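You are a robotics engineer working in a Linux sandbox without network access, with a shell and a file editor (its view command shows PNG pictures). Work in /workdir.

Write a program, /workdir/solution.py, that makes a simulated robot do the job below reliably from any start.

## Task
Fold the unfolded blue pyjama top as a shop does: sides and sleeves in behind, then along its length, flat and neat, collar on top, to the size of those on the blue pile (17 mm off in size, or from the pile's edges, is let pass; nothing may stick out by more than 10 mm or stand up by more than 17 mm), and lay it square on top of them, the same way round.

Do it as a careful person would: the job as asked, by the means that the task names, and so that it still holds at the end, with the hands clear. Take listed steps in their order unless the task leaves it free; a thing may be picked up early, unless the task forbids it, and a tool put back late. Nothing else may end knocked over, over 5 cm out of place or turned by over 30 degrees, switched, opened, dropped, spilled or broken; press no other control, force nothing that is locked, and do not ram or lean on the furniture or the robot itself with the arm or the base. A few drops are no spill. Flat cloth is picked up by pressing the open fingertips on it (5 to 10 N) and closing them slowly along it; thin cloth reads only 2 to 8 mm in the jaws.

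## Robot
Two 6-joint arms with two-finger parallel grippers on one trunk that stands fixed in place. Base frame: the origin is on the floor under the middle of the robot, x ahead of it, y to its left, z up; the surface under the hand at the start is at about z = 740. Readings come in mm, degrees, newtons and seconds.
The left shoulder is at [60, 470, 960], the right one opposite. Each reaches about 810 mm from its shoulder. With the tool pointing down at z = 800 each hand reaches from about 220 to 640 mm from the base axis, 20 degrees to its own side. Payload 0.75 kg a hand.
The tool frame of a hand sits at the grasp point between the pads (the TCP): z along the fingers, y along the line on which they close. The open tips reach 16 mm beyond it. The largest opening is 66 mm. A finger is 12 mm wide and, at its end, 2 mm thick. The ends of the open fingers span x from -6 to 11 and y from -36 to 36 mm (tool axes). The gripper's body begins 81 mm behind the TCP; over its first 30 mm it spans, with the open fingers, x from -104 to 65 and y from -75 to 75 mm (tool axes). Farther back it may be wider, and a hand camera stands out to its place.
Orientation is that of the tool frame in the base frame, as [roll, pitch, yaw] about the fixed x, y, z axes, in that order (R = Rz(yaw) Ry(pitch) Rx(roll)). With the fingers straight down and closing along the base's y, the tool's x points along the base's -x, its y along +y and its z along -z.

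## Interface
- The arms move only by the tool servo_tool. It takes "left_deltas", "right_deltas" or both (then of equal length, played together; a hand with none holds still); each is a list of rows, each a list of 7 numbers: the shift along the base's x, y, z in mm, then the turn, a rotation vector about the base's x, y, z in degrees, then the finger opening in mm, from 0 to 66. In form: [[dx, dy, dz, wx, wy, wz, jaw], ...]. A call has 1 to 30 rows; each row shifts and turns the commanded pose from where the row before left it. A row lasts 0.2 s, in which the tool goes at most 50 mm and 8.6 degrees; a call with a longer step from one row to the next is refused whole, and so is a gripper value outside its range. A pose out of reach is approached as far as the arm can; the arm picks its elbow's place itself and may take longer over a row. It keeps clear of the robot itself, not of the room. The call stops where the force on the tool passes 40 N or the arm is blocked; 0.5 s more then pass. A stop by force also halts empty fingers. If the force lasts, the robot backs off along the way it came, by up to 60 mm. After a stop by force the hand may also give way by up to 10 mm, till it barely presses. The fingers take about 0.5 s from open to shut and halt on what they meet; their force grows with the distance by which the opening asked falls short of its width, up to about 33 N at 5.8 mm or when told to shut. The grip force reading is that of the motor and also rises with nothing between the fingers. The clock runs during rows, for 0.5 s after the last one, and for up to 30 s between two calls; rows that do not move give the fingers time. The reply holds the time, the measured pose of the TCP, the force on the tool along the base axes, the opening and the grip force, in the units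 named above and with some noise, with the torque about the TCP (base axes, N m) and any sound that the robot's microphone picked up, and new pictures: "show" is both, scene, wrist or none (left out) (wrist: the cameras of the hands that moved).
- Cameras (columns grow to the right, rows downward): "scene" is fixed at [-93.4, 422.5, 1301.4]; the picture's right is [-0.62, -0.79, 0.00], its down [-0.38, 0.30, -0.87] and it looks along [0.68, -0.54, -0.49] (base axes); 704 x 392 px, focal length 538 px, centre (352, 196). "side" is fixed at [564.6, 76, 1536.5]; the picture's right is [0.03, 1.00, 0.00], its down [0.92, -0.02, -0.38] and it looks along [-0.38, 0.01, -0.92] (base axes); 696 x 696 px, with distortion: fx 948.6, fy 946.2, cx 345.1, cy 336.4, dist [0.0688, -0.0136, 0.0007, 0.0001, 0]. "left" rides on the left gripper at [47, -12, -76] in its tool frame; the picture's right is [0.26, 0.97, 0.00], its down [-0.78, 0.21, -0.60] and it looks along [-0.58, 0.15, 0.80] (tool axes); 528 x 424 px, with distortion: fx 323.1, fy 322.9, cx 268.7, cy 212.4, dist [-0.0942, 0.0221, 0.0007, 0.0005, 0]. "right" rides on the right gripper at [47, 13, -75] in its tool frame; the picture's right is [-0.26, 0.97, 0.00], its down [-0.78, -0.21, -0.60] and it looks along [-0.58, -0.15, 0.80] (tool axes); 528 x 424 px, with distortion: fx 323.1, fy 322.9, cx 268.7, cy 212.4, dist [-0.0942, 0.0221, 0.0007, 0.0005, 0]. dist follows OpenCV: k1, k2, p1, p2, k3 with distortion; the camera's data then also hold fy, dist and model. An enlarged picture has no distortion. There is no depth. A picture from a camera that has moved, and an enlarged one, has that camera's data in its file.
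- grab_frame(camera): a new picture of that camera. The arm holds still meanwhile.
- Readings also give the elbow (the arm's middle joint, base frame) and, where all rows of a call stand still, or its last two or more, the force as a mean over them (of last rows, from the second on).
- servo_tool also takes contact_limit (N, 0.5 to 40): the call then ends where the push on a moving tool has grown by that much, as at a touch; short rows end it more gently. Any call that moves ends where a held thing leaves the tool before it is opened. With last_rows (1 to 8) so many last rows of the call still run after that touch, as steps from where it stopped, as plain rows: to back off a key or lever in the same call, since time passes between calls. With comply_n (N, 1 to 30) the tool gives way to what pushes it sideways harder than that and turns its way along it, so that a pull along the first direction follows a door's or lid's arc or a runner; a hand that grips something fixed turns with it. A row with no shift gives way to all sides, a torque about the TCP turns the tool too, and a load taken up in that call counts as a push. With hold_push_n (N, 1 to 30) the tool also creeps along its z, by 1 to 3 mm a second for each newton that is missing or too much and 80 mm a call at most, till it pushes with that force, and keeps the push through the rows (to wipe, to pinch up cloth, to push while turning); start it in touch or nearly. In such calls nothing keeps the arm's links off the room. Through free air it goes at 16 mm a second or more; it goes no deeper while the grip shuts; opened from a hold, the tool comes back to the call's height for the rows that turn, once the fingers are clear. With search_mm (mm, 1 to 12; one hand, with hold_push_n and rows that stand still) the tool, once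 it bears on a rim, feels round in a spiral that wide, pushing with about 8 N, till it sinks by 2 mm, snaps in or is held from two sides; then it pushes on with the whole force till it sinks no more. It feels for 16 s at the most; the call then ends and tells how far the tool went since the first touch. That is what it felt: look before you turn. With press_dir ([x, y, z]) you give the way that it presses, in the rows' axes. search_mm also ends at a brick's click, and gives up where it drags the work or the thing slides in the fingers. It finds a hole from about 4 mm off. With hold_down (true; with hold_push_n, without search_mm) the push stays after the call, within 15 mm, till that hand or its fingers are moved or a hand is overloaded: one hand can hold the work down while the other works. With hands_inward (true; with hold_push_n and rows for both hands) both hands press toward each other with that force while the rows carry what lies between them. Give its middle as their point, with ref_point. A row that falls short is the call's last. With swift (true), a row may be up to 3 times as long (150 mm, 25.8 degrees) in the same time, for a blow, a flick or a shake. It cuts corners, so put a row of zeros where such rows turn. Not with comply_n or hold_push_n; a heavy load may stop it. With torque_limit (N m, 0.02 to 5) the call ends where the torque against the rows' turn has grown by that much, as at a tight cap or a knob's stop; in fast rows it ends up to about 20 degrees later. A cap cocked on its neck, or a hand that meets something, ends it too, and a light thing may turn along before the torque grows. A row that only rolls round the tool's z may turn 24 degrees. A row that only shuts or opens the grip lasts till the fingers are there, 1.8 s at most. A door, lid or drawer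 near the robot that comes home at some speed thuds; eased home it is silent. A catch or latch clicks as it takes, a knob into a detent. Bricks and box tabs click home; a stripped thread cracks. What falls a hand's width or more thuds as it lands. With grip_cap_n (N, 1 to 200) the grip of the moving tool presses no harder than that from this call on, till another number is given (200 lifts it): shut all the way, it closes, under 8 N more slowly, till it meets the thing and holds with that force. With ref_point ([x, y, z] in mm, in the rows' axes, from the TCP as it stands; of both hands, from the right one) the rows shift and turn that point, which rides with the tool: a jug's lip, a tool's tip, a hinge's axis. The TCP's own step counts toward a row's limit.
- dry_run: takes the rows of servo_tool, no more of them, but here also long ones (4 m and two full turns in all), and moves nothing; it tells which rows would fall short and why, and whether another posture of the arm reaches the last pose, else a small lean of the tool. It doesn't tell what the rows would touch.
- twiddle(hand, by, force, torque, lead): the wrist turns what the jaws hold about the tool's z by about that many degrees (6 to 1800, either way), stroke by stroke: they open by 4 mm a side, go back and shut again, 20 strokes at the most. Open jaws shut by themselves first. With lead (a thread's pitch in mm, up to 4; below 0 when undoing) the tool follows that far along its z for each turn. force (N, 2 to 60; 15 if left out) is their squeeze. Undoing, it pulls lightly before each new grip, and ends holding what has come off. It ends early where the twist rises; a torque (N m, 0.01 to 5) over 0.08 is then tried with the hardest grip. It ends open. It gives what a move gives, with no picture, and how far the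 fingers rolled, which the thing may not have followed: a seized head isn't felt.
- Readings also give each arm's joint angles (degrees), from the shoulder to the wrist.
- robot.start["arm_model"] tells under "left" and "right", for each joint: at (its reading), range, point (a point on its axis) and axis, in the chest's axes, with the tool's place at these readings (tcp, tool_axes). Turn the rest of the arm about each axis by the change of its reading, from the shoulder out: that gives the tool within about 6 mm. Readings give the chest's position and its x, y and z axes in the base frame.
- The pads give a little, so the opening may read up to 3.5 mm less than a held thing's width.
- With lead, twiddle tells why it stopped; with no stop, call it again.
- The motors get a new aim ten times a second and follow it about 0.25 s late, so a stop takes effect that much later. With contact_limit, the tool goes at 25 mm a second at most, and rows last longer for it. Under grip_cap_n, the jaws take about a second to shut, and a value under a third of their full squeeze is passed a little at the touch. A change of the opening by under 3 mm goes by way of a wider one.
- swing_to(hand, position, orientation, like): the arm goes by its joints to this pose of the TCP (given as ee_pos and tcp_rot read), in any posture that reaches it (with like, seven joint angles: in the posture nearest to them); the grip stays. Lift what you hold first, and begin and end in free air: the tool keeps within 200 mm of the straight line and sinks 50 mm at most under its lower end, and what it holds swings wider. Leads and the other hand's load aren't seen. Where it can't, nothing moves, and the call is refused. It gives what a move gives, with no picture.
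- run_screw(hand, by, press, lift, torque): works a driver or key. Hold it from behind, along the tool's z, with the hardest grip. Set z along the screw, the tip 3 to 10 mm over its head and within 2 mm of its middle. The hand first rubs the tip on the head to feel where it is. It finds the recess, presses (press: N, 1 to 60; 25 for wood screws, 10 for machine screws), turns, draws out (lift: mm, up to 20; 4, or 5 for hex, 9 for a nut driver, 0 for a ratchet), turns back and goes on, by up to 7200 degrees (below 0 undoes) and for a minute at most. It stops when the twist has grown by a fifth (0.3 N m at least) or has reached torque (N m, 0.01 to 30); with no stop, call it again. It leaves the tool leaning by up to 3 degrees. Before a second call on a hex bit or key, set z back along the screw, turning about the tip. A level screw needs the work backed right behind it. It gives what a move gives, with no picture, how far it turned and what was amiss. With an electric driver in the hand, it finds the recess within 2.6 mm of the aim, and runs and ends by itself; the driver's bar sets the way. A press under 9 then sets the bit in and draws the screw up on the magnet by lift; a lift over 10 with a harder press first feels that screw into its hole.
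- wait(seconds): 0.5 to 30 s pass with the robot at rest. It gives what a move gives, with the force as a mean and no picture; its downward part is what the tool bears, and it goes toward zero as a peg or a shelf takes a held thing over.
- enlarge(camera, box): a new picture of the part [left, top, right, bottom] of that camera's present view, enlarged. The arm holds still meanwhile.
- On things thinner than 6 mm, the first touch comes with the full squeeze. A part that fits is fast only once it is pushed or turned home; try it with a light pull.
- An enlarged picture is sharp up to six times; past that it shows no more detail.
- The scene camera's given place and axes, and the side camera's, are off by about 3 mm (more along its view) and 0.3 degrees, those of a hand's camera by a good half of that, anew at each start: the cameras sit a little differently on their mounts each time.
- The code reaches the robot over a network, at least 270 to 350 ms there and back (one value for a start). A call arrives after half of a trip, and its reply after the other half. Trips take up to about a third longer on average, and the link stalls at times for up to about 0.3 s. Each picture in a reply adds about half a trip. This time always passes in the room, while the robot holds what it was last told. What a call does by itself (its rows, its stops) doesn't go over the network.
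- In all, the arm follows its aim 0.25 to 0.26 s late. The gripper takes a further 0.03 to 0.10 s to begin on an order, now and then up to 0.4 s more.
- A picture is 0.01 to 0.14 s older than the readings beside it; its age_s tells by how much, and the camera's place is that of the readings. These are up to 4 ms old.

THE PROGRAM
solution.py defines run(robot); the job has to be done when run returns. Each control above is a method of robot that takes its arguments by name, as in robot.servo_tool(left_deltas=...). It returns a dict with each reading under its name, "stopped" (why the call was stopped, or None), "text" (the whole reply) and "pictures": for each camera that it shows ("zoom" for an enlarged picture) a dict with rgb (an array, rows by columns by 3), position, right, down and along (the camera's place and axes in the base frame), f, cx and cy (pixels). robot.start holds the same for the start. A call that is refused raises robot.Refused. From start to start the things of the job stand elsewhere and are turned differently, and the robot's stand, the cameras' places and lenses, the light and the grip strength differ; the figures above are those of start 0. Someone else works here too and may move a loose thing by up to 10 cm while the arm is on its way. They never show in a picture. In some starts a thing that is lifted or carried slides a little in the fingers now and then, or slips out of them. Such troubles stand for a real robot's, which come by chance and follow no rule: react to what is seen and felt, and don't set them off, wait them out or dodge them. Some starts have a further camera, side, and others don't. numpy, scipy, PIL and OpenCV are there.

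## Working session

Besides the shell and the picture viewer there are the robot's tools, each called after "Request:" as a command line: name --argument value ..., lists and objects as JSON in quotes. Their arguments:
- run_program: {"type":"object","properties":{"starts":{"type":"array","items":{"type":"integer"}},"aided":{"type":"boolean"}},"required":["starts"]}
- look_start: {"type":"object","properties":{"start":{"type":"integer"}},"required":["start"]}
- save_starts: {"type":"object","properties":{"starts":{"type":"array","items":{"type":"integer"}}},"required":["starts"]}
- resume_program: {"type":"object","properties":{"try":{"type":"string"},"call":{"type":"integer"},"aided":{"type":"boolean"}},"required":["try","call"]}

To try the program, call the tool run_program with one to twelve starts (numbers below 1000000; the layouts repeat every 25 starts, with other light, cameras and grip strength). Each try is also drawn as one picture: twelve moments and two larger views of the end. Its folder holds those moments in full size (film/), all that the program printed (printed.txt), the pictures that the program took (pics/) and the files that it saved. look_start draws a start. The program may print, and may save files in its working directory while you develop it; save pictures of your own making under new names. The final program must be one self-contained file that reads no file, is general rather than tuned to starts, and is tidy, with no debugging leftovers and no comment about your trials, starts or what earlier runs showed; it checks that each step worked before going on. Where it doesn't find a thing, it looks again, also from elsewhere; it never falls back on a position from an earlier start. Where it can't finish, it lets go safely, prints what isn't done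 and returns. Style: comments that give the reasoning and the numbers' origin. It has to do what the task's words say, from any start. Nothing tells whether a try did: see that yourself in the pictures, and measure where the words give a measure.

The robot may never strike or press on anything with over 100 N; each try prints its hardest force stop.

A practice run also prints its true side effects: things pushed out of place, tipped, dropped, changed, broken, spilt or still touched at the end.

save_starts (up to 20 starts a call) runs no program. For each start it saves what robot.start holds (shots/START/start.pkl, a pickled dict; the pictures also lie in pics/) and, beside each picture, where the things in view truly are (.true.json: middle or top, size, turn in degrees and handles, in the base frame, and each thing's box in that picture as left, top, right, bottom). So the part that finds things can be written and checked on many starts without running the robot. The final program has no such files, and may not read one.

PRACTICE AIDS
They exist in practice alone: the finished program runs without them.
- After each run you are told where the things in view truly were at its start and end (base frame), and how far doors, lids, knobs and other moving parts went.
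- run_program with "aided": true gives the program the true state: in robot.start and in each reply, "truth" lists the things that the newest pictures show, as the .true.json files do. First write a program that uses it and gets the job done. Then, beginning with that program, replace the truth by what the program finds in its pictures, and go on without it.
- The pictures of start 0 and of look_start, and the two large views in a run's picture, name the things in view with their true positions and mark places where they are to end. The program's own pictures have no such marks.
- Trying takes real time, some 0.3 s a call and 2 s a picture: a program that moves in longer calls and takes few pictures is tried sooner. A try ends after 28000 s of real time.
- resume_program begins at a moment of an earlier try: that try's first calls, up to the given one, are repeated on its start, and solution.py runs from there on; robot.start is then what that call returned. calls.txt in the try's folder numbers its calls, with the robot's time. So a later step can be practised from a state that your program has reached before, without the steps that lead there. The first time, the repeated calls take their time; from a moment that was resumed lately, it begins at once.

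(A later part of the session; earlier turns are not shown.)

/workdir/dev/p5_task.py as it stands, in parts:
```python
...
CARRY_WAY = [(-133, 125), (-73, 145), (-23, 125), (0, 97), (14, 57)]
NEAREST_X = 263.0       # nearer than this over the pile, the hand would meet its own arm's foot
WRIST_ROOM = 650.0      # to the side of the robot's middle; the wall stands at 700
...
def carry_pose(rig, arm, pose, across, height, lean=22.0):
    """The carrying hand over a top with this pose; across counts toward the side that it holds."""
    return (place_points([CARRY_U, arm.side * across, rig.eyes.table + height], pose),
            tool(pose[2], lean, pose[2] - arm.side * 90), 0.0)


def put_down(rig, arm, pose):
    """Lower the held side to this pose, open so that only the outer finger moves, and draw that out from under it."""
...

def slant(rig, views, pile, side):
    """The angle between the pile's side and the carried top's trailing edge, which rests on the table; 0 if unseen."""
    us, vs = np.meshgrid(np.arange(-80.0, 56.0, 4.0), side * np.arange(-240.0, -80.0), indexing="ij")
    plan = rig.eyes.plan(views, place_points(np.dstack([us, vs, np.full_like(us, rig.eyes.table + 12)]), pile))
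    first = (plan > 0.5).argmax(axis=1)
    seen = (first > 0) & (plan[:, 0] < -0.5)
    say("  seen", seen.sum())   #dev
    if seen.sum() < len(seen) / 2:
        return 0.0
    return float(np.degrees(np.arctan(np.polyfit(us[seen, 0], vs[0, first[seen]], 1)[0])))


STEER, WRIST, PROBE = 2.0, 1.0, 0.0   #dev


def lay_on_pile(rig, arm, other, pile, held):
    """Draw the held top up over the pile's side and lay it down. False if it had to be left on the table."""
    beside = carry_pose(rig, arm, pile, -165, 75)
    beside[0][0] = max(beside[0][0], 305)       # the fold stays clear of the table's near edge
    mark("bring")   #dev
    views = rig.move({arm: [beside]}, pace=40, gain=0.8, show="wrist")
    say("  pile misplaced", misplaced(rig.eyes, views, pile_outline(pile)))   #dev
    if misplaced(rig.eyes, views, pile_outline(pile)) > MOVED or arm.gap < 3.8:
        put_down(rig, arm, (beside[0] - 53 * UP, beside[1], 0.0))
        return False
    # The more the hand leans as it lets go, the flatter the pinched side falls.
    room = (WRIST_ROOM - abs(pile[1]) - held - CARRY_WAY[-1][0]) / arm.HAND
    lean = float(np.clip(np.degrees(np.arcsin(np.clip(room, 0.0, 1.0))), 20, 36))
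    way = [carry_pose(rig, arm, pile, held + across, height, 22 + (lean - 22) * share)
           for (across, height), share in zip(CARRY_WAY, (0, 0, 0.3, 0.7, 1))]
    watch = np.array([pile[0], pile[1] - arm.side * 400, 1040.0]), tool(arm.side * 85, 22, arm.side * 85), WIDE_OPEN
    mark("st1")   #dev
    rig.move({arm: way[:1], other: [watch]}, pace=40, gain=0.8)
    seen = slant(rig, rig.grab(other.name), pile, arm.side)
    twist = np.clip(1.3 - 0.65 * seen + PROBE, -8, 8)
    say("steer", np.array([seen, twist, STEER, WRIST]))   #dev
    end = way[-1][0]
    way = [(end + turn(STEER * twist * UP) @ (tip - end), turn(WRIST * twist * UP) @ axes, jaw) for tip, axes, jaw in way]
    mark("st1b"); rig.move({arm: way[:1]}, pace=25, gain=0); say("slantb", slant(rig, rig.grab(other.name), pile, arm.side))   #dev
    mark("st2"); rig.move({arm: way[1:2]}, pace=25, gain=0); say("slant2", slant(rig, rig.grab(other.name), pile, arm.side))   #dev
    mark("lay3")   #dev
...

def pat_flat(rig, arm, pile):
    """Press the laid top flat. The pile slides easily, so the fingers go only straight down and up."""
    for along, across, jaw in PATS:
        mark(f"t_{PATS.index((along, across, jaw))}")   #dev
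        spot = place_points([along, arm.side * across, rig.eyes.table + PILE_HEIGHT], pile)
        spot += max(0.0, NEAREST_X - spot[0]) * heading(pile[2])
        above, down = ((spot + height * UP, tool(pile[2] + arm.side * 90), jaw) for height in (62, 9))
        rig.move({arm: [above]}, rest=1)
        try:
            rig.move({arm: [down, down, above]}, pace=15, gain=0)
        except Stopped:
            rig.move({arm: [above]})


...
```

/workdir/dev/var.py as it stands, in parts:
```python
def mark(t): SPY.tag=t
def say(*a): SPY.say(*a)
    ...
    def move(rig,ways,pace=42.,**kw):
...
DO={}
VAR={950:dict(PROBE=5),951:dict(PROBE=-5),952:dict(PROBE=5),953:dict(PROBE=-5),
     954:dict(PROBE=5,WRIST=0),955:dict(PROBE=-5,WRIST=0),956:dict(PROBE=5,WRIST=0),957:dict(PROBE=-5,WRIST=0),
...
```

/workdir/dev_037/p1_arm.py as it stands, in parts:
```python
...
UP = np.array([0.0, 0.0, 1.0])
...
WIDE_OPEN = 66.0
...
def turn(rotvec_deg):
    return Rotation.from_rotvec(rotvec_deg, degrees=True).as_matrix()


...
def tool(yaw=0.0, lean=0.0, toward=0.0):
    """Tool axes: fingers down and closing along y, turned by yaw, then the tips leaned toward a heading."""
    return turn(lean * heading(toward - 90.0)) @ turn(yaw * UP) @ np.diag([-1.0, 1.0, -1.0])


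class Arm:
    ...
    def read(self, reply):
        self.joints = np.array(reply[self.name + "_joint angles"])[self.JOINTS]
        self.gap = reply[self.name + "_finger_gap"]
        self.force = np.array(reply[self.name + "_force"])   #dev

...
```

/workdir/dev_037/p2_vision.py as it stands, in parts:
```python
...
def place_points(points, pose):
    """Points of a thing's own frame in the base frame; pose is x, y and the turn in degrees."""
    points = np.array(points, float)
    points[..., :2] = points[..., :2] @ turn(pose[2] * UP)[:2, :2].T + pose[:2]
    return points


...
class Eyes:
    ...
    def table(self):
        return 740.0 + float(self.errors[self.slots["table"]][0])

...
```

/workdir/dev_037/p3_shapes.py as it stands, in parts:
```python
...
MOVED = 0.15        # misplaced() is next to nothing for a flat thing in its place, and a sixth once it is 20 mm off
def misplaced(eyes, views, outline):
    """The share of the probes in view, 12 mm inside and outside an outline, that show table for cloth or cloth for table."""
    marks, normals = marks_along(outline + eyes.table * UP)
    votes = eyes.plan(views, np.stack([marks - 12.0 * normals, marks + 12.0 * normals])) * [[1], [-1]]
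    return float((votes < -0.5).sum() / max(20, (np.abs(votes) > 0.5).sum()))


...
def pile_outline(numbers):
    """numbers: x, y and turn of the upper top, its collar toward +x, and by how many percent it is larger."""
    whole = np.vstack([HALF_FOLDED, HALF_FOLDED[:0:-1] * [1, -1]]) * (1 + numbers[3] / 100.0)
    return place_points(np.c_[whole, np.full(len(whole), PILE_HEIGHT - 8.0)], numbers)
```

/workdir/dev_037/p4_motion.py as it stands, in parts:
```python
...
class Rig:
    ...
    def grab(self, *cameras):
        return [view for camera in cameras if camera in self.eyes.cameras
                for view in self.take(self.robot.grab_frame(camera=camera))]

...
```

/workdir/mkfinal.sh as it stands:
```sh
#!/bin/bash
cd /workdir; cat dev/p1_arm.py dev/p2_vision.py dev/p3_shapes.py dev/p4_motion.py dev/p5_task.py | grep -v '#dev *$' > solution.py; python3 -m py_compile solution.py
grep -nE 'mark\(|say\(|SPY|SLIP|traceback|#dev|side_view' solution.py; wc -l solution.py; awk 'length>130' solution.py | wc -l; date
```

View /workdir/pics/a.png

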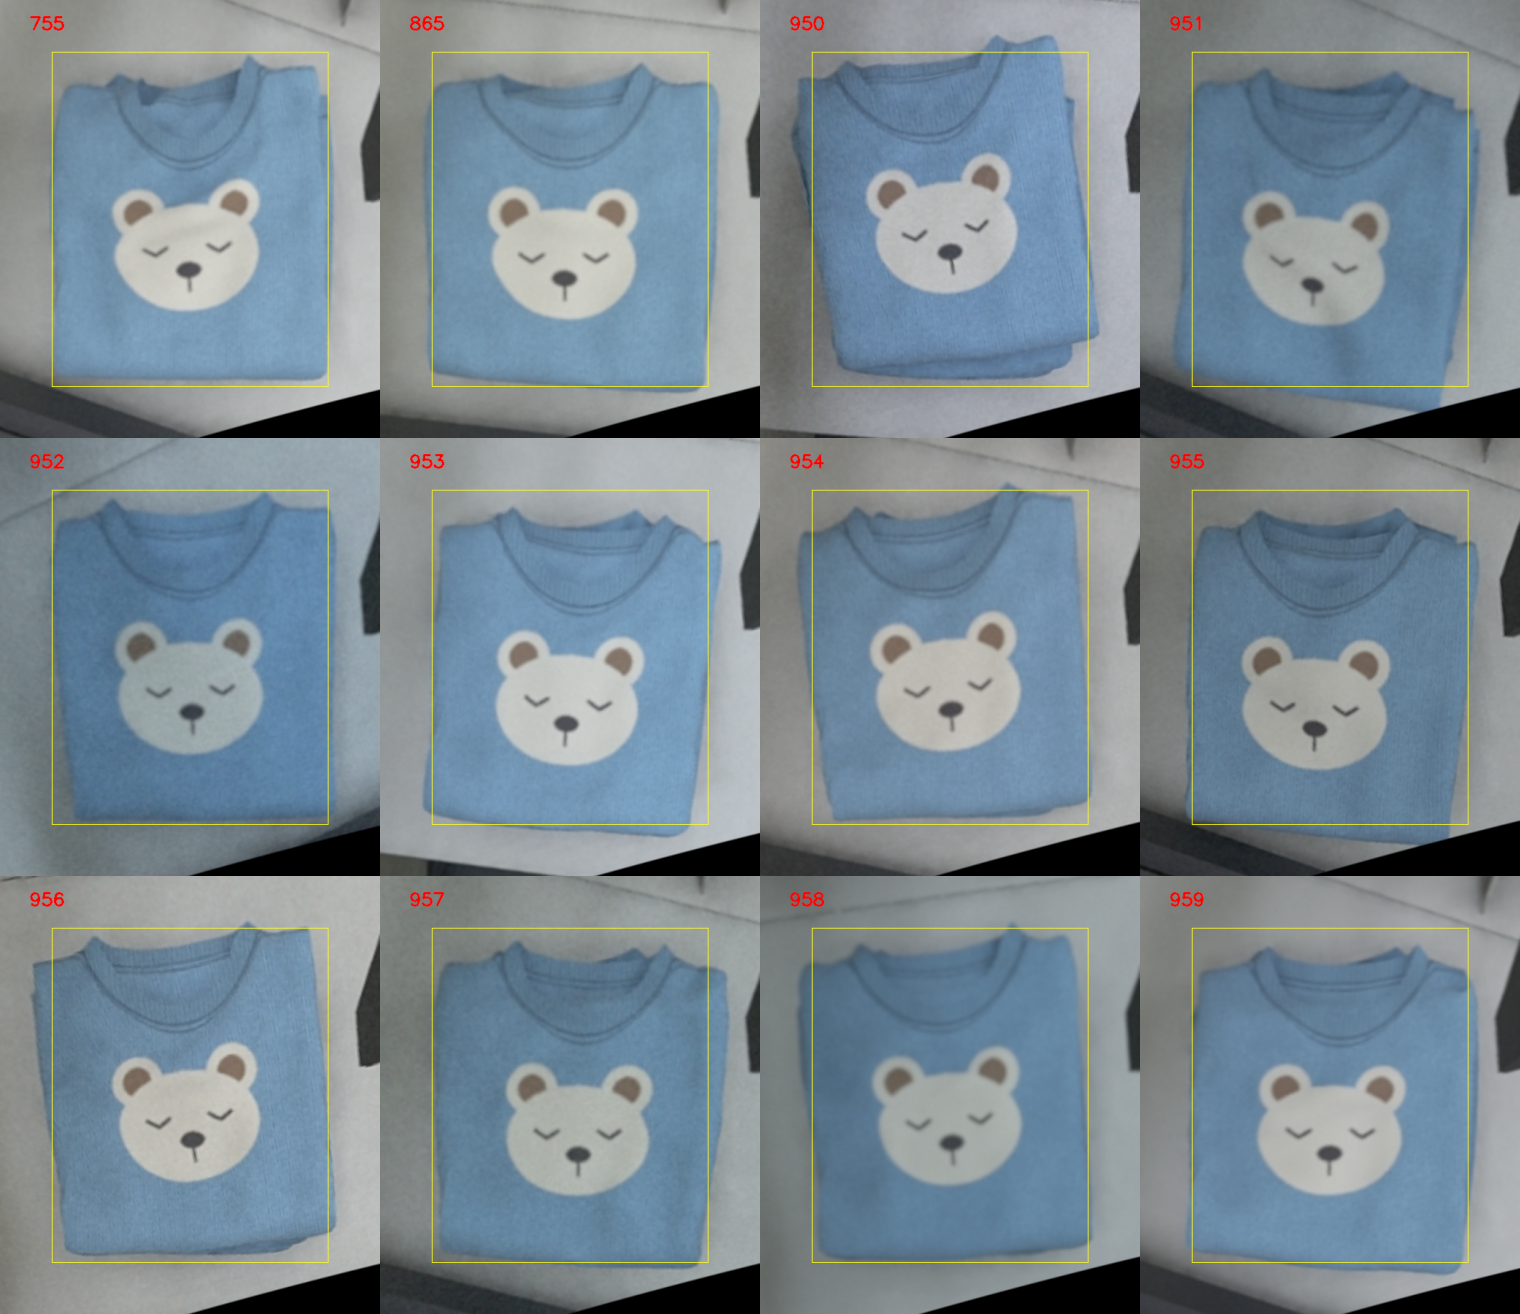

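```bash
cd /workdir && cp -r dev dev_042 && python3 - <<'E'
p='dev/p5_task.py'; s=open(p).read()
a=s.index('def slant('); b=s.index('def pat_flat(')
new='''def slant(rig, views, pile, side):
    """By how many degrees the carried top's trailing edge, which rests on the table, lies askew; 0 if it is not seen."""
    us, vs = np.meshgrid(np.arange(-80.0, 56.0, 4.0), side * np.arange(-240.0, -80.0), indexing="ij")
    plan = rig.eyes.plan(views, place_points(np.dstack([us, vs, np.full_like(us, rig.eyes.table + 12)]), pile))
    first = (plan > 0.5).argmax(axis=1)
    seen = (first > 0) & (plan[:, 0] < -0.5)
    say("  seen", seen.sum())   #dev
    if seen.sum() < len(seen) / 2:
        return 0.0
    angle = np.degrees(np.arctan(np.polyfit(us[seen, 0], vs[0, first[seen]], 1)[0]))
    return float(np.clip(angle - side * TRAILING_SLANT, -14, 14))      # a sharper turn would ruck the pinched side


def lay_on_pile(rig, arm, other, pile, held):
    """Draw the held top up over the pile's side and lay it down. False if it had to be left on the table."""
    beside = carry_pose(rig, arm, pile, -165, 75)
    beside[0][0] = max(beside[0][0], 305)       # the fold stays clear of the table's near edge
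    mark("bring")   #dev
    views = rig.move({arm: [beside]}, pace=40, gain=0.8, show="wrist")
    say("  pile misplaced", misplaced(rig.eyes, views, pile_outline(pile)))   #dev
    if misplaced(rig.eyes, views, pile_outline(pile)) > MOVED or arm.gap < 3.8:
        put_down(rig, arm, (beside[0] - 53 * UP, beside[1], 0.0))
        return False
    # The more the hand leans as it lets go, the flatter the pinched side falls.
    room = (WRIST_ROOM - abs(pile[1]) - held - CARRY_WAY[-1][0]) / arm.HAND
    lean = float(np.clip(np.degrees(np.arcsin(np.clip(room, 0.0, 1.0))), 20, 36))
    way = [carry_pose(rig, arm, pile, held + across, height, 22 + (lean - 22) * share)
           for (across, height), share in zip(CARRY_WAY, (0, 0, 0.3, 0.7, 1))]
    watch = np.array([pile[0], pile[1] - arm.side * 400, 1040.0]), tool(arm.side * 85, 22, arm.side * 85), WIDE_OPEN
    mark("st1")   #dev
    rig.move({arm: way[:1], other: [watch]}, pace=40, gain=0.8)
    # The top follows the hand like a trailer, and would keep some 60 % of the slant that the other hand now sees.
    # It takes up about 40 % of a turn of the way about its end, and as much of a turn of the wrist.
    askew, end = slant(rig, rig.grab(other.name), pile, arm.side), way[-1][0]
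    say("steer", np.array([askew]))   #dev
    way = [(end + turn(-askew * UP) @ (tip - end), turn(-askew / 2 * UP) @ axes, jaw) for tip, axes, jaw in way]
    mark("lay3")   #dev
    rig.move({arm: way[:-1]}, pace=25, gain=0)
    put_down(rig, arm, way[-1])
    return True


'''
s=s[:a]+new+s[b:]
s=s.replace('''NEAREST_X = 263.0''','''TRAILING_SLANT = 2.4    # degrees; the trailing edge of a top that hangs true, as its collar's end lifts first
NEAREST_X = 263.0''',1)
open(p,'w').write(s)
v=open('dev/var.py').read(); v=v[:v.index('VAR={950')]; open('dev/var.py','w').write(v)
E
./mk.sh p5_task var && python3 fake.py 0 2>&1 | tail -3; grep -n "def paths" -A32 dev/p*.py | head -90
```

```text
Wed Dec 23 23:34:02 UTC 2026
Not done: laying the top square on the pile (the top does not lie neatly on the pile).
0 [641.0, 520.0]
dev/p4_motion.py:25:    def paths(ways, pace):
dev/p4_motion.py-26-        """One pose a row through each arm's waypoints (tip, axes, jaw); the arms pass them together."""
dev/p4_motion.py-27-        paths = {arm: [] for arm in ways}
dev/p4_motion.py-28-        now = {arm: (*arm.aim, arm.jaw) for arm in ways}
dev/p4_motion.py-29-        for k in range(max(len(way) for way in ways.values())):
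dev/p4_motion.py-30-            goals = {arm: way[min(k, len(way) - 1)] for arm, way in ways.items()}
dev/p4_motion.py-31-            goals = {arm: (tip, arm.within_reach(tip, axes), jaw) for arm, (tip, axes, jaw) in goals.items()}
dev/p4_motion.py-32-            spins = {arm: turn_of(goals[arm][1] @ now[arm][1].T) for arm in ways}
dev/p4_motion.py-33-            count = int(np.ceil(max(max(np.linalg.norm(goals[arm][0] - now[arm][0]) / pace,
dev/p4_motion.py-34-                                        np.linalg.norm(spins[arm]) / 7.0, 1.0) for arm in ways) - 0.05))
dev/p4_motion.py-35-            for arm, (tip, _, jaw) in goals.items():
dev/p4_motion.py-36-                tip0, axes0, jaw0 = now[arm]
dev/p4_motion.py-37-                paths[arm] += [(tip0 + (tip - tip0) * s, turn(spins[arm] * s) @ axes0, jaw)
dev/p4_motion.py-38-                               for s in np.arange(1, count + 1) / count]
dev/p4_motion.py-39-            now = goals
dev/p4_motion.py-40-        return paths
dev/p4_motion.py-41-
dev/p4_motion.py-42-    @staticmethod
dev/p4_motion.py-43-    def check(reply, arms):
dev/p4_motion.py-44-        if reply["stopped"]:
dev/p4_motion.py-45-            for arm in arms:
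dev/p4_motion.py-46-                arm.reset_command()
dev/p4_motion.py-47-            raise Stopped("a move was stopped: " + reply["stopped"])
dev/p4_motion.py-48-
dev/p4_motion.py-49-    def move(self, ways, pace=42.0, show="none", rest=0, gain=0.5):
dev/p4_motion.py-50-        """Go through the waypoints at pace mm a row, rest for some rows, and give the views asked for."""
dev/p4_motion.py-51-        swift = pace > 50.0
dev/p4_motion.py-52-        paths = {arm: path + path[-1:] * rest for arm, path in self.paths(ways, pace).items()}
dev/p4_motion.py-53-        rows = {arm: arm.rows(path, 3.0 if swift else 1.0) for arm, path in paths.items()}
dev/p4_motion.py-54-        count = len(next(iter(rows.values())))
dev/p4_motion.py-55-        for first in range(0, count, 30):
dev/p4_motion.py-56-            reply = self.robot.servo_tool(show=show if first + 30 >= count else "none", swift=swift,
dev/p4_motion.py-57-                                          **{arm.name + "_deltas": r[first:first + 30] for arm, r in rows.items()})
```

```bash
cd /workdir && python3 - <<'E'
p='dev/p5_task.py'; s=open(p).read()
s=s.replace("# degrees; the trailing edge of a top that hangs true, as its collar's end lifts first","# degrees by which the trailing edge slants under a top that is going to land square")
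s=s.replace('''    rig.move({arm: way[:-1]}, pace=25, gain=0)
    put_down''','''    rig.move({arm: way[:1]}, pace=25, gain=0)       # a move of its own, so that the lagging arm does not cut this corner
    rig.move({arm: way[1:-1]}, pace=25, gain=0)
    put_down''')
open(p,'w').write(s)
E
./mk.sh p5_task var && python3 fake.py 0 2>&1 | tail -2; ./mkfinal.sh; python3 -c "import ast;ast.parse(open('solution.py').read())"; diff final_039.py solution.py; awk 'length>130' solution.py | wc -l; sed -n 1,30p solution.py
```

```text
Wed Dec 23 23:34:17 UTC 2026
Not done: laying the top square on the pile (the top does not lie neatly on the pile).
0 [641.0, 520.0]
1201 solution.py
0
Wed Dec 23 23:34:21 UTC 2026
1049a1050
> TRAILING_SLANT = 2.4    # degrees by which the trailing edge slants under a top that is going to land square
1098c1099,1111
< def lay_on_pile(rig, arm, pile, held):
---
> def slant(rig, views, pile, side):
>     """By how many degrees the carried top's trailing edge, which rests on the table, lies askew; 0 if it is not seen."""
>     us, vs = np.meshgrid(np.arange(-80.0, 56.0, 4.0), side * np.arange(-240.0, -80.0), indexing="ij")
>     plan = rig.eyes.plan(views, place_points(np.dstack([us, vs, np.full_like(us, rig.eyes.table + 12)]), pile))
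>     first = (plan > 0.5).argmax(axis=1)
>     seen = (first > 0) & (plan[:, 0] < -0.5)
>     if seen.sum() < len(seen) / 2:
>         return 0.0
>     angle = np.degrees(np.arctan(np.polyfit(us[seen, 0], vs[0, first[seen]], 1)[0]))
>     return float(np.clip(angle - side * TRAILING_SLANT, -14, 14))      # a sharper turn would ruck the pinched side
> 
> 
> def lay_on_pile(rig, arm, other, pile, held):
1111c1124,1130
<     rig.move({arm: way[:1]}, pace=40, gain=0.8)
---
>     watch = np.array([pile[0], pile[1] - arm.side * 400, 1040.0]), tool(arm.side * 85, 22, arm.side * 85), WIDE_OPEN
>     rig.move({arm: way[:1], other: [watch]}, pace=40, gain=0.8)
>     # The top follows the hand like a trailer, and would keep some 60 % of the slant that the other hand now sees.
>     # It takes up about 40 % of a turn of the way about its end, and as much of a turn of the wrist.
>     askew, end = slant(rig, rig.grab(other.name), pile, arm.side), way[-1][0]
>     way = [(end + turn(-askew * UP) @ (tip - end), turn(-askew / 2 * UP) @ axes, jaw) for tip, axes, jaw in way]
>     rig.move({arm: way[:1]}, pace=25, gain=0)       # a move of its own, so that the lagging arm does not cut this corner
1138c1157
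<             if held and lay_on_pile(rig, arm, pile, held):
---
>             if held and lay_on_pile(rig, arm, other, pile, held):
0
"""Fold a pyjama top as a shop does, and lay it on the pile.

The top lies on its front, its collar toward the robot. It is slid straight, each side is folded
onto its back by the cuff, and the shoulders are laid over the hem, which brings the collar on top,
pointing away as on the pile. One hand then takes it by its side and draws it onto the pile.
Every step is aimed by the cameras and checked by them or by the jaws. Units are mm and degrees.
"""
import numpy as np
import cv2
from scipy.spatial.transform import Rotation

UP = np.array([0.0, 0.0, 1.0])
TIP = 16.0            # the fingertips reach this far beyond the TCP
WIDE_OPEN = 66.0


class Trouble(Exception):
    """A step that could not be done; the text says which."""


class Stopped(Trouble):
    """The robot ended a move early: it met something, or what it held has left the fingers."""


def turn(rotvec_deg):
    return Rotation.from_rotvec(rotvec_deg, degrees=True).as_matrix()


def turn_of(matrix):
    return Rotation.from_matrix(matrix).as_rotvec(degrees=True)
```

```bash
cd /workdir && sed -i 's/      # a sharper turn would ruck the pinched side/      # so that a misread edge cannot steer it off the pile/' dev/p5_task.py && ./mkfinal.sh && awk '{ if (length>m) m=length } END {print m}' solution.py && cp solution.py final_043.py && cp -r dev dev_043
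```

```text
1201 solution.py
0
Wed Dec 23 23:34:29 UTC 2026
128
```

Request:
run_program --starts '[975,976,977,978,979,980,981,982,983,984,985,986]'

```text
start 975: the program ran to its end; ended at 171 s after 76 calls; force stops 0; side effects: none; picture: runs/043_start975/film.png
truly, at the start (base frame, mm): unfolded blue pyjama top middle [436.0, 49.0, 742.0], its own corners (two of the hem, then the upper outer ends) [[648.0, 240.0, 742.0], [684.0, -91.0, 742.0], [349.0, -214.0, 743.0], [295.0, 288.0, 743.0]], the middle of its top edge [234.0, 27.0, 742.0], 100% lying open; folded blue pyjama top middle [361.0, 475.0, 771.0], turned -84.0 degrees; folded blue pyjama top middle [361.0, 482.0, 750.0], turned -87.0 degrees
truly, at the end (base frame, mm): unfolded blue pyjama top middle [347.0, 475.0, 792.0], its own corners (two of the hem, then the upper outer ends) [[423.0, 559.0, 787.0], [438.0, 400.0, 787.0], [390.0, 527.0, 795.0], [372.0, 426.0, 787.0]], the middle of its top edge [461.0, 487.0, 783.0], 29% lying open; folded blue pyjama top middle [361.0, 475.0, 771.0], turned -84.0 degrees; folded blue pyjama top middle [361.0, 482.0, 750.0], turned -87.0 degrees; parcel leaflet middle [642.0, 520.0, 873.0], turned 90.0 degrees
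truly, parts that move: small brown box left top flap turns from 90 (shut) to 0 (open) degrees: 0 at the start, 0 to 0 on the way, 0 at the end; small brown box front top flap turns from 90 (shut) to 0 (open) degrees: 0 at the start, 0 to 0 on the way, 0 at the end; small brown box back top flap turns from 90 (shut) to 0 (open) degrees: 0 at the start, 0 to 0 on the way, 0 at the end; small brown box right top flap turns from 90 (shut) to 0 (open) degrees: -0 at the start, -0 to -0 on the way, -0 at the end; small brown box back wall turns from 90 (shut) to 0 (open) degrees: 178 at the start, 178 to 178 on the way, 178 at the end; small brown box left wall turns from 90 (shut) to 0 (open) degrees: 2 at the start, 2 to 2 on the way, 2 at the end; small brown box left bottom flap turns from 90 (shut) to 0 (open) degrees: 0 at the start, 0 to 0 on the way, 0 at the end; small brown box back bottom flap turns from 90 (shut) to 0 (open) degrees: 0 at the start, 0 to 0 on the way, 0 at the end
The folded top lies on the pile: it measures 227 by 193 mm, its edges within 6 mm of the pile's.

start 976: the program ran to its end; ended at 172 s after 76 calls; force stops 0; side effects: none; picture: runs/043_start976/film.png
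truly, at the start (base frame, mm): unfolded blue pyjama top middle [436.0, -69.0, 742.0], its own corners (two of the hem, then the upper outer ends) [[628.0, 142.0, 742.0], [697.0, -184.0, 742.0], [376.0, -339.0, 743.0], [273.0, 154.0, 742.0]], the middle of its top edge [238.0, -110.0, 742.0], 100% lying open; folded blue pyjama top middle [328.0, 397.0, 771.0], turned -67.0 degrees; folded blue pyjama top middle [325.0, 400.0, 750.0], turned -70.0 degrees
truly, at the end (base frame, mm): unfolded blue pyjama top middle [322.0, 392.0, 793.0], its own corners (two of the hem, then the upper outer ends) [[369.0, 486.0, 784.0], [437.0, 355.0, 787.0], [340.0, 443.0, 791.0], [367.0, 364.0, 787.0]], the middle of its top edge [421.0, 433.0, 783.0], 28% lying open; folded blue pyjama top middle [328.0, 397.0, 771.0], turned -67.0 degrees; folded blue pyjama top middle [325.0, 400.0, 750.0], turned -70.0 degrees; parcel leaflet middle [591.0, 420.0, 873.0], turned 90.0 degrees
truly, parts that move: small brown box back top flap turns from 90 (shut) to 0 (open) degrees: 0 at the start, 0 to 0 on the way, 0 at the end; small brown box right top flap turns from 90 (shut) to 0 (open) degrees: -0 at the start, -0 to -0 on the way, -0 at the end; small brown box left top flap turns from 90 (shut) to 0 (open) degrees: 0 at the start, 0 to 0 on the way, 0 at the end; small brown box front top flap turns from 90 (shut) to 0 (open) degrees: 0 at the start, 0 to 0 on the way, 0 at the end; small brown box back wall turns from 90 (shut) to 0 (open) degrees: 178 at the start, 178 to 178 on the way, 178 at the end; small brown box left wall turns from 90 (shut) to 0 (open) degrees: 2 at the start, 2 to 2 on the way, 2 at the end; small brown box back bottom flap turns from 90 (shut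) to 0 (open) degrees: 0 at the start, 0 to 0 on the way, 0 at the end
The folded top lies on the pile: it measures 221 by 194 mm, its edges within 7 mm of the pile's.

start 977: the program ran to its end; ended at 172 s after 76 calls; force stops 0; side effects: none; picture: runs/043_start977/film.png
truly, at the start (base frame, mm): unfolded blue pyjama top middle [437.0, -27.0, 742.0], its own corners (two of the hem, then the upper outer ends) [[647.0, 166.0, 742.0], [687.0, -164.0, 742.0], [354.0, -291.0, 743.0], [292.0, 210.0, 743.0]], the middle of its top edge [236.0, -52.0, 742.0], 100% lying open; folded blue pyjama top middle [332.0, 406.0, 771.0], turned -115.0 degrees; folded blue pyjama top middle [330.0, 415.0, 750.0], turned -118.0 degrees
truly, at the end (base frame, mm): unfolded blue pyjama top middle [323.0, 410.0, 793.0], its own corners (two of the hem, then the upper outer ends) [[426.0, 451.0, 787.0], [373.0, 310.0, 787.0], [385.0, 435.0, 797.0], [329.0, 355.0, 791.0]], the middle of its top edge [421.0, 365.0, 783.0], 27% lying open; folded blue pyjama top middle [332.0, 406.0, 771.0], turned -115.0 degrees; folded blue pyjama top middle [330.0, 415.0, 750.0], turned -118.0 degrees; parcel leaflet middle [591.0, 470.0, 873.0], turned 90.0 degrees
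truly, parts that move: small brown box back top flap turns from 90 (shut) to 0 (open) degrees: 0 at the start, 0 to 0 on the way, 0 at the end; small brown box right top flap turns from 90 (shut) to 0 (open) degrees: -0 at the start, -0 to -0 on the way, -0 at the end; small brown box front top flap turns from 90 (shut) to 0 (open) degrees: 0 at the start, 0 to 0 on the way, 0 at the end; small brown box left top flap turns from 90 (shut) to 0 (open) degrees: 0 at the start, 0 to 0 on the way, 0 at the end; small brown box left wall turns from 90 (shut) to 0 (open) degrees: 2 at the start, 2 to 2 on the way, 2 at the end; small brown box back wall turns from 90 (shut) to 0 (open) degrees: 178 at the start, 178 to 178 on the way, 178 at the end; small brown box back bottom flap turns from 90 (shut) to 0 (open) degrees: 0 at the start, 0 to 0 on the way, 0 at the end
The folded top lies on the pile: it measures 222 by 185 mm, its edges within 3 mm of the pile's.

start 978: the program ran to its end; ended at 175 s after 76 calls; force stops 0; side effects: none; picture: runs/043_start978/film.png
truly, at the start (base frame, mm): unfolded blue pyjama top middle [467.0, -88.0, 742.0], its own corners (two of the hem, then the upper outer ends) [[709.0, 63.0, 742.0], [687.0, -269.0, 742.0], [336.0, -332.0, 743.0], [369.0, 171.0, 743.0]], the middle of its top edge [264.0, -75.0, 742.0], 100% lying open; folded blue pyjama top middle [356.0, 378.0, 771.0], turned -82.0 degrees; folded blue pyjama top middle [356.0, 386.0, 750.0], turned -84.0 degrees
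truly, at the end (base frame, mm): unfolded blue pyjama top middle [345.0, 377.0, 794.0], its own corners (two of the hem, then the upper outer ends) [[404.0, 466.0, 787.0], [443.0, 329.0, 787.0], [371.0, 422.0, 791.0], [367.0, 332.0, 793.0]], the middle of its top edge [456.0, 393.0, 783.0], 27% lying open; folded blue pyjama top middle [356.0, 378.0, 771.0], turned -82.0 degrees; folded blue pyjama top middle [356.0, 386.0, 750.0], turned -84.0 degrees; parcel leaflet middle [641.0, 420.0, 873.0], turned 90.0 degrees
truly, parts that move: small brown box back top flap turns from 90 (shut) to 0 (open) degrees: 0 at the start, 0 to 0 on the way, 0 at the end; small brown box front top flap turns from 90 (shut) to 0 (open) degrees: 0 at the start, 0 to 0 on the way, 0 at the end; small brown box right top flap turns from 90 (shut) to 0 (open) degrees: -0 at the start, -0 to -0 on the way, -0 at the end; small brown box left top flap turns from 90 (shut) to 0 (open) degrees: 0 at the start, 0 to 0 on the way, 0 at the end; small brown box back wall turns from 90 (shut) to 0 (open) degrees: 178 at the start, 178 to 178 on the way, 178 at the end; small brown box left wall turns from 90 (shut) to 0 (open) degrees: 2 at the start, 2 to 2 on the way, 2 at the end; small brown box back bottom flap turns from 90 (shut) to 0 (open) degrees: 0 at the start, 0 to 0 on the way, 0 at the end
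The folded top lies on the pile: it measures 225 by 183 mm, its edges within 2 mm of the pile's.

start 979: the program ran to its end; ended at 183 s after 82 calls; force stops 0; side effects: none; picture: runs/043_start979/film.png
truly, at the start (base frame, mm): unfolded blue pyjama top middle [414.0, -56.0, 742.0], its own corners (two of the hem, then the upper outer ends) [[601.0, 160.0, 742.0], [678.0, -164.0, 742.0], [362.0, -327.0, 743.0], [244.0, 163.0, 742.0]], the middle of its top edge [217.0, -103.0, 742.0], 100% lying open; folded blue pyjama top middle [335.0, 398.0, 771.0], turned -77.0 degrees; folded blue pyjama top middle [334.0, 407.0, 750.0], turned -80.0 degrees
truly, at the end (base frame, mm): unfolded blue pyjama top middle [321.0, 397.0, 794.0], its own corners (two of the hem, then the upper outer ends) [[392.0, 481.0, 788.0], [429.0, 344.0, 787.0], [345.0, 457.0, 796.0], [329.0, 373.0, 787.0]], the middle of its top edge [427.0, 418.0, 784.0], 28% lying open; folded blue pyjama top middle [335.0, 398.0, 771.0], turned -77.0 degrees; folded blue pyjama top middle [334.0, 407.0, 750.0], turned -80.0 degrees; parcel leaflet middle [591.0, 470.0, 873.0], turned 90.0 degrees
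truly, parts that move: small brown box back top flap turns from 90 (shut) to 0 (open) degrees: 0 at the start, 0 to 0 on the way, 0 at the end; small brown box right top flap turns from 90 (shut) to 0 (open) degrees: -0 at the start, -0 to -0 on the way, -0 at the end; small brown box front top flap turns from 90 (shut) to 0 (open) degrees: 0 at the start, 0 to 0 on the way, 0 at the end; small brown box left top flap turns from 90 (shut) to 0 (open) degrees: 0 at the start, 0 to 0 on the way, 0 at the end; small brown box left wall turns from 90 (shut) to 0 (open) degrees: 2 at the start, 2 to 2 on the way, 2 at the end; small brown box back wall turns from 90 (shut) to 0 (open) degrees: 178 at the start, 178 to 178 on the way, 178 at the end
The folded top lies on the pile: it measures 220 by 192 mm, its edges within 7 mm of the pile's.

start 980: the program ran to its end; ended at 168 s after 76 calls; force stops 0; side effects: none; picture: runs/043_start980/film.png
truly, at the start (base frame, mm): unfolded blue pyjama top middle [416.0, -10.0, 742.0], its own corners (two of the hem, then the upper outer ends) [[628.0, 181.0, 742.0], [664.0, -150.0, 742.0], [331.0, -272.0, 742.0], [275.0, 229.0, 743.0]], the middle of its top edge [214.0, -32.0, 742.0], 100% lying open; folded blue pyjama top middle [323.0, 401.0, 771.0], turned -70.0 degrees; folded blue pyjama top middle [321.0, 405.0, 750.0], turned -73.0 degrees
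truly, at the end (base frame, mm): unfolded blue pyjama top middle [317.0, 399.0, 793.0], its own corners (two of the hem, then the upper outer ends) [[360.0, 486.0, 783.0], [419.0, 347.0, 789.0], [334.0, 470.0, 799.0], [352.0, 363.0, 787.0]], the middle of its top edge [418.0, 443.0, 783.0], 28% lying open; folded blue pyjama top middle [323.0, 401.0, 771.0], turned -70.0 degrees; folded blue pyjama top middle [321.0, 405.0, 750.0], turned -73.0 degrees; parcel leaflet middle [591.0, 470.0, 873.0], turned 90.0 degrees
truly, parts that move: small brown box back top flap turns from 90 (shut) to 0 (open) degrees: 0 at the start, 0 to 0 on the way, 0 at the end; small brown box right top flap turns from 90 (shut) to 0 (open) degrees: -0 at the start, -0 to -0 on the way, -0 at the end; small brown box front top flap turns from 90 (shut) to 0 (open) degrees: 0 at the start, 0 to 0 on the way, 0 at the end; small brown box left top flap turns from 90 (shut) to 0 (open) degrees: 0 at the start, 0 to 0 on the way, 0 at the end; small brown box left wall turns from 90 (shut) to 0 (open) degrees: 2 at the start, 2 to 2 on the way, 2 at the end; small brown box back wall turns from 90 (shut) to 0 (open) degrees: 178 at the start, 178 to 178 on the way, 178 at the end; small brown box back bottom flap turns from 90 (shut) to 0 (open) degrees: 0 at the start, 0 to 0 on the way, 0 at the end; small brown box left bottom flap turns from 90 (shut) to 0 (open) degrees: 0 at the start, 0 to 0 on the way, 0 at the end
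The folded top lies on the pile: it measures 223 by 187 mm, its edges within 4 mm of the pile's.

start 981: the program ran to its end; ended at 172 s after 76 calls; force stops 0; side effects: none; picture: runs/043_start981/film.png
truly, at the start (base frame, mm): unfolded blue pyjama top middle [432.0, -68.0, 742.0], its own corners (two of the hem, then the upper outer ends) [[645.0, 121.0, 742.0], [679.0, -210.0, 742.0], [343.0, -330.0, 743.0], [292.0, 172.0, 743.0]], the middle of its top edge [230.0, -88.0, 742.0], 100% lying open; folded blue pyjama top middle [356.0, 394.0, 771.0], turned -96.0 degrees; folded blue pyjama top middle [354.0, 392.0, 750.0], turned -99.0 degrees
truly, at the end (base frame, mm): unfolded blue pyjama top middle [349.0, 396.0, 794.0], its own corners (two of the hem, then the upper outer ends) [[434.0, 459.0, 788.0], [426.0, 317.0, 788.0], [394.0, 450.0, 796.0], [372.0, 354.0, 791.0]], the middle of its top edge [457.0, 387.0, 783.0], 27% lying open; folded blue pyjama top middle [356.0, 394.0, 771.0], turned -96.0 degrees; folded blue pyjama top middle [354.0, 392.0, 750.0], turned -99.0 degrees; parcel leaflet middle [641.0, 420.0, 873.0], turned 90.0 degrees
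truly, parts that move: small brown box left top flap turns from 90 (shut) to 0 (open) degrees: 0 at the start, 0 to 0 on the way, 0 at the end; small brown box front top flap turns from 90 (shut) to 0 (open) degrees: 0 at the start, 0 to 0 on the way, 0 at the end; small brown box back top flap turns from 90 (shut) to 0 (open) degrees: 0 at the start, 0 to 0 on the way, 0 at the end; small brown box right top flap turns from 90 (shut) to 0 (open) degrees: -0 at the start, -0 to -0 on the way, -0 at the end; small brown box back wall turns from 90 (shut) to 0 (open) degrees: 178 at the start, 178 to 178 on the way, 178 at the end; small brown box left wall turns from 90 (shut) to 0 (open) degrees: 2 at the start, 2 to 2 on the way, 2 at the end; small brown box back bottom flap turns from 90 (shut) to 0 (open) degrees: 0 at the start, 0 to 0 on the way, 0 at the end; small brown box left bottom flap turns from 90 (shut) to 0 (open) degrees: 0 at the start, 0 to 0 on the way, 0 at the end
The folded top lies on the pile: it measures 223 by 185 mm, its edges within 5 mm of the pile's.

start 982: the program ran to its end; ended at 170 s after 76 calls; force stops 0; side effects: none; picture: runs/043_start982/film.png
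truly, at the start (base frame, mm): unfolded blue pyjama top middle [420.0, -24.0, 742.0], its own corners (two of the hem, then the upper outer ends) [[613.0, 186.0, 742.0], [680.0, -141.0, 742.0], [359.0, -295.0, 743.0], [256.0, 199.0, 743.0]], the middle of its top edge [221.0, -65.0, 742.0], 100% lying open; folded blue pyjama top middle [326.0, 400.0, 771.0], turned -75.0 degrees; folded blue pyjama top middle [325.0, 409.0, 750.0], turned -78.0 degrees
truly, at the end (base frame, mm): unfolded blue pyjama top middle [316.0, 398.0, 793.0], its own corners (two of the hem, then the upper outer ends) [[366.0, 494.0, 788.0], [412.0, 350.0, 787.0], [349.0, 454.0, 792.0], [363.0, 366.0, 787.0]], the middle of its top edge [426.0, 427.0, 783.0], 29% lying open; folded blue pyjama top middle [326.0, 400.0, 771.0], turned -75.0 degrees; folded blue pyjama top middle [325.0, 409.0, 750.0], turned -78.0 degrees; parcel leaflet middle [591.0, 470.0, 873.0], turned 90.0 degrees
truly, parts that move: small brown box back top flap turns from 90 (shut) to 0 (open) degrees: 0 at the start, 0 to 0 on the way, 0 at the end; small brown box right top flap turns from 90 (shut) to 0 (open) degrees: -0 at the start, -0 to -0 on the way, -0 at the end; small brown box front top flap turns from 90 (shut) to 0 (open) degrees: 0 at the start, 0 to 0 on the way, 0 at the end; small brown box left top flap turns from 90 (shut) to 0 (open) degrees: 0 at the start, 0 to 0 on the way, 0 at the end; small brown box left wall turns from 90 (shut) to 0 (open) degrees: 2 at the start, 2 to 2 on the way, 2 at the end; small brown box back wall turns from 90 (shut) to 0 (open) degrees: 178 at the start, 178 to 178 on the way, 178 at the end; small brown box back bottom flap turns from 90 (shut)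 to 0 (open) degrees: 0 at the start, 0 to 0 on the way, 0 at the end; small brown box left bottom flap turns from 90 (shut) to 0 (open) degrees: 0 at the start, 0 to 0 on the way, 0 at the end
The folded top lies on the pile: it measures 228 by 192 mm, its edges within 5 mm of the pile's.

start 983: the program ran to its end; ended at 164 s after 76 calls; force stops 0; side effects: none; picture: runs/043_start983/film.png
truly, at the start (base frame, mm): unfolded blue pyjama top middle [429.0, -53.0, 742.0], its own corners (two of the hem, then the upper outer ends) [[643.0, 136.0, 742.0], [676.0, -195.0, 742.0], [341.0, -315.0, 743.0], [289.0, 187.0, 743.0]], the middle of its top edge [227.0, -73.0, 742.0], 100% lying open; folded blue pyjama top middle [386.0, 369.0, 771.0], turned -97.0 degrees; folded blue pyjama top middle [385.0, 366.0, 750.0], turned -100.0 degrees
truly, at the end (base frame, mm): unfolded blue pyjama top middle [377.0, 376.0, 794.0], its own corners (two of the hem, then the upper outer ends) [[465.0, 444.0, 788.0], [458.0, 301.0, 787.0], [420.0, 426.0, 798.0], [396.0, 323.0, 794.0]], the middle of its top edge [484.0, 359.0, 783.0], 27% lying open; folded blue pyjama top middle [386.0, 369.0, 771.0], turned -97.0 degrees; folded blue pyjama top middle [385.0, 366.0, 750.0], turned -100.0 degrees; parcel leaflet middle [641.0, 420.0, 873.0], turned 90.0 degrees
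truly, parts that move: small brown box left top flap turns from 90 (shut) to 0 (open) degrees: 0 at the start, 0 to 0 on the way, 0 at the end; small brown box front top flap turns from 90 (shut) to 0 (open) degrees: 0 at the start, 0 to 0 on the way, 0 at the end; small brown box back top flap turns from 90 (shut) to 0 (open) degrees: 0 at the start, 0 to 0 on the way, 0 at the end; small brown box right top flap turns from 90 (shut) to 0 (open) degrees: -0 at the start, -0 to -0 on the way, -0 at the end; small brown box back wall turns from 90 (shut) to 0 (open) degrees: 178 at the start, 178 to 178 on the way, 178 at the end; small brown box left wall turns from 90 (shut) to 0 (open) degrees: 2 at the start, 2 to 2 on the way, 2 at the end; small brown box back bottom flap turns from 90 (shut) to 0 (open) degrees: 0 at the start, 0 to 0 on the way, 0 at the end
The folded top lies on the pile: it measures 220 by 183 mm, its edges within 7 mm of the pile's.

start 984: the program ran to its end; ended at 179 s after 76 calls; force stops 0; side effects: none; picture: runs/043_start984/film.png
truly, at the start (base frame, mm): unfolded blue pyjama top middle [420.0, -13.0, 742.0], its own corners (two of the hem, then the upper outer ends) [[630.0, 180.0, 742.0], [669.0, -151.0, 742.0], [336.0, -277.0, 743.0], [276.0, 224.0, 743.0]], the middle of its top edge [219.0, -37.0, 742.0], 100% lying open; folded blue pyjama top middle [333.0, 405.0, 771.0], turned -71.0 degrees; folded blue pyjama top middle [331.0, 411.0, 750.0], turned -74.0 degrees
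truly, at the end (base frame, mm): unfolded blue pyjama top middle [329.0, 403.0, 793.0], its own corners (two of the hem, then the upper outer ends) [[372.0, 510.0, 789.0], [434.0, 372.0, 787.0], [354.0, 460.0, 792.0], [373.0, 377.0, 788.0]], the middle of its top edge [434.0, 442.0, 783.0], 29% lying open; folded blue pyjama top middle [333.0, 405.0, 771.0], turned -71.0 degrees; folded blue pyjama top middle [331.0, 411.0, 750.0], turned -74.0 degrees; parcel leaflet middle [591.0, 470.0, 873.0], turned 90.0 degrees
truly, parts that move: small brown box back top flap turns from 90 (shut) to 0 (open) degrees: 0 at the start, 0 to 0 on the way, 0 at the end; small brown box right top flap turns from 90 (shut) to 0 (open) degrees: -0 at the start, -0 to -0 on the way, -0 at the end; small brown box front top flap turns from 90 (shut) to 0 (open) degrees: 0 at the start, 0 to 0 on the way, 0 at the end; small brown box left top flap turns from 90 (shut) to 0 (open) degrees: 0 at the start, 0 to 0 on the way, 0 at the end; small brown box back wall turns from 90 (shut) to 0 (open) degrees: 178 at the start, 178 to 178 on the way, 178 at the end; small brown box left wall turns from 90 (shut) to 0 (open) degrees: 2 at the start, 2 to 2 on the way, 2 at the end; small brown box back bottom flap turns from 90 (shut) to 0 (open) degrees: 0 at the start, 0 to 0 on the way, 0 at the end; small brown box left bottom flap turns from 90 (shut) to 0 (open) degrees: 0 at the start, 0 to 0 on the way, 0 at the end
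The folded top lies on the pile: it measures 227 by 190 mm, its edges within 7 mm of the pile's.

start 985: the program ran to its end; ended at 214 s after 101 calls; force stops 0; side effects: none; picture: runs/043_start985/film.png
truly, at the start (base frame, mm): unfolded blue pyjama top middle [407.0, -57.0, 742.0], its own corners (two of the hem, then the upper outer ends) [[639.0, 109.0, 742.0], [638.0, -224.0, 742.0], [291.0, -309.0, 743.0], [293.0, 195.0, 743.0]], the middle of its top edge [204.0, -57.0, 742.0], 100% lying open; folded blue pyjama top middle [343.0, 382.0, 771.0], turned -89.0 degrees; folded blue pyjama top middle [342.0, 385.0, 750.0], turned -92.0 degrees
truly, at the end (base frame, mm): unfolded blue pyjama top middle [330.0, 381.0, 793.0], its own corners (two of the hem, then the upper outer ends) [[412.0, 454.0, 785.0], [419.0, 304.0, 787.0], [382.0, 412.0, 787.0], [360.0, 332.0, 800.0]], the middle of its top edge [435.0, 389.0, 783.0], 28% lying open; folded blue pyjama top middle [343.0, 382.0, 771.0], turned -89.0 degrees; folded blue pyjama top middle [342.0, 385.0, 750.0], turned -92.0 degrees; parcel leaflet middle [591.0, 470.0, 873.0], turned 90.0 degrees
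truly, parts that move: small brown box back top flap turns from 90 (shut) to 0 (open) degrees: 0 at the start, 0 to 0 on the way, 0 at the end; small brown box right top flap turns from 90 (shut) to 0 (open) degrees: -0 at the start, -0 to -0 on the way, -0 at the end; small brown box front top flap turns from 90 (shut) to 0 (open) degrees: 0 at the start, 0 to 0 on the way, 0 at the end; small brown box left top flap turns from 90 (shut) to 0 (open) degrees: 0 at the start, 0 to 0 on the way, 0 at the end; small brown box back wall turns from 90 (shut) to 0 (open) degrees: 178 at the start, 178 to 178 on the way, 178 at the end; small brown box left wall turns from 90 (shut) to 0 (open) degrees: 2 at the start, 2 to 2 on the way, 2 at the end; small brown box back bottom flap turns from 90 (shut) to 0 (open) degrees: 0 at the start, 0 to 0 on the way, 0 at the end; small brown box front bottom flap turns from 90 (shut) to 0 (open) degrees: 0 at the start, 0 to 0 on the way, 0 at the end
The folded top lies on the pile: it measures 222 by 193 mm, its edges within 8 mm of the pile's.

start 986: the program ran to its end; ended at 171 s after 76 calls; force stops 0; side effects: none; picture: runs/043_start986/film.png
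truly, at the start (base frame, mm): unfolded blue pyjama top middle [457.0, -65.0, 742.0], its own corners (two of the hem, then the upper outer ends) [[678.0, 116.0, 742.0], [698.0, -216.0, 742.0], [358.0, -324.0, 743.0], [327.0, 180.0, 743.0]], the middle of its top edge [254.0, -77.0, 742.0], 100% lying open; folded blue pyjama top middle [358.0, 376.0, 771.0], turned -96.0 degrees; folded blue pyjama top middle [356.0, 374.0, 750.0], turned -99.0 degrees
truly, at the end (base frame, mm): unfolded blue pyjama top middle [353.0, 377.0, 793.0], its own corners (two of the hem, then the upper outer ends) [[440.0, 447.0, 788.0], [436.0, 299.0, 787.0], [398.0, 424.0, 797.0], [381.0, 339.0, 787.0]], the middle of its top edge [461.0, 367.0, 783.0], 28% lying open; folded blue pyjama top middle [358.0, 376.0, 771.0], turned -96.0 degrees; folded blue pyjama top middle [356.0, 374.0, 750.0], turned -99.0 degrees; parcel leaflet middle [641.0, 420.0, 873.0], turned 90.0 degrees
truly, parts that move: small brown box left top flap turns from 90 (shut) to 0 (open) degrees: 0 at the start, 0 to 0 on the way, 0 at the end; small brown box back top flap turns from 90 (shut) to 0 (open) degrees: 0 at the start, 0 to 0 on the way, 0 at the end; small brown box front top flap turns from 90 (shut) to 0 (open) degrees: 0 at the start, 0 to 0 on the way, 0 at the end; small brown box right top flap turns from 90 (shut) to 0 (open) degrees: -0 at the start, -0 to -0 on the way, -0 at the end; small brown box back wall turns from 90 (shut) to 0 (open) degrees: 178 at the start, 178 to 178 on the way, 178 at the end; small brown box left wall turns from 90 (shut) to 0 (open) degrees: 2 at the start, 2 to 2 on the way, 2 at the end; small brown box back bottom flap turns from 90 (shut)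 to 0 (open) degrees: 0 at the start, 0 to 0 on the way, 0 at the end; small brown box left bottom flap turns from 90 (shut) to 0 (open) degrees: 0 at the start, 0 to 0 on the way, 0 at the end
The folded top lies on the pile: it measures 224 by 189 mm, its edges within 6 mm of the pile's.
```

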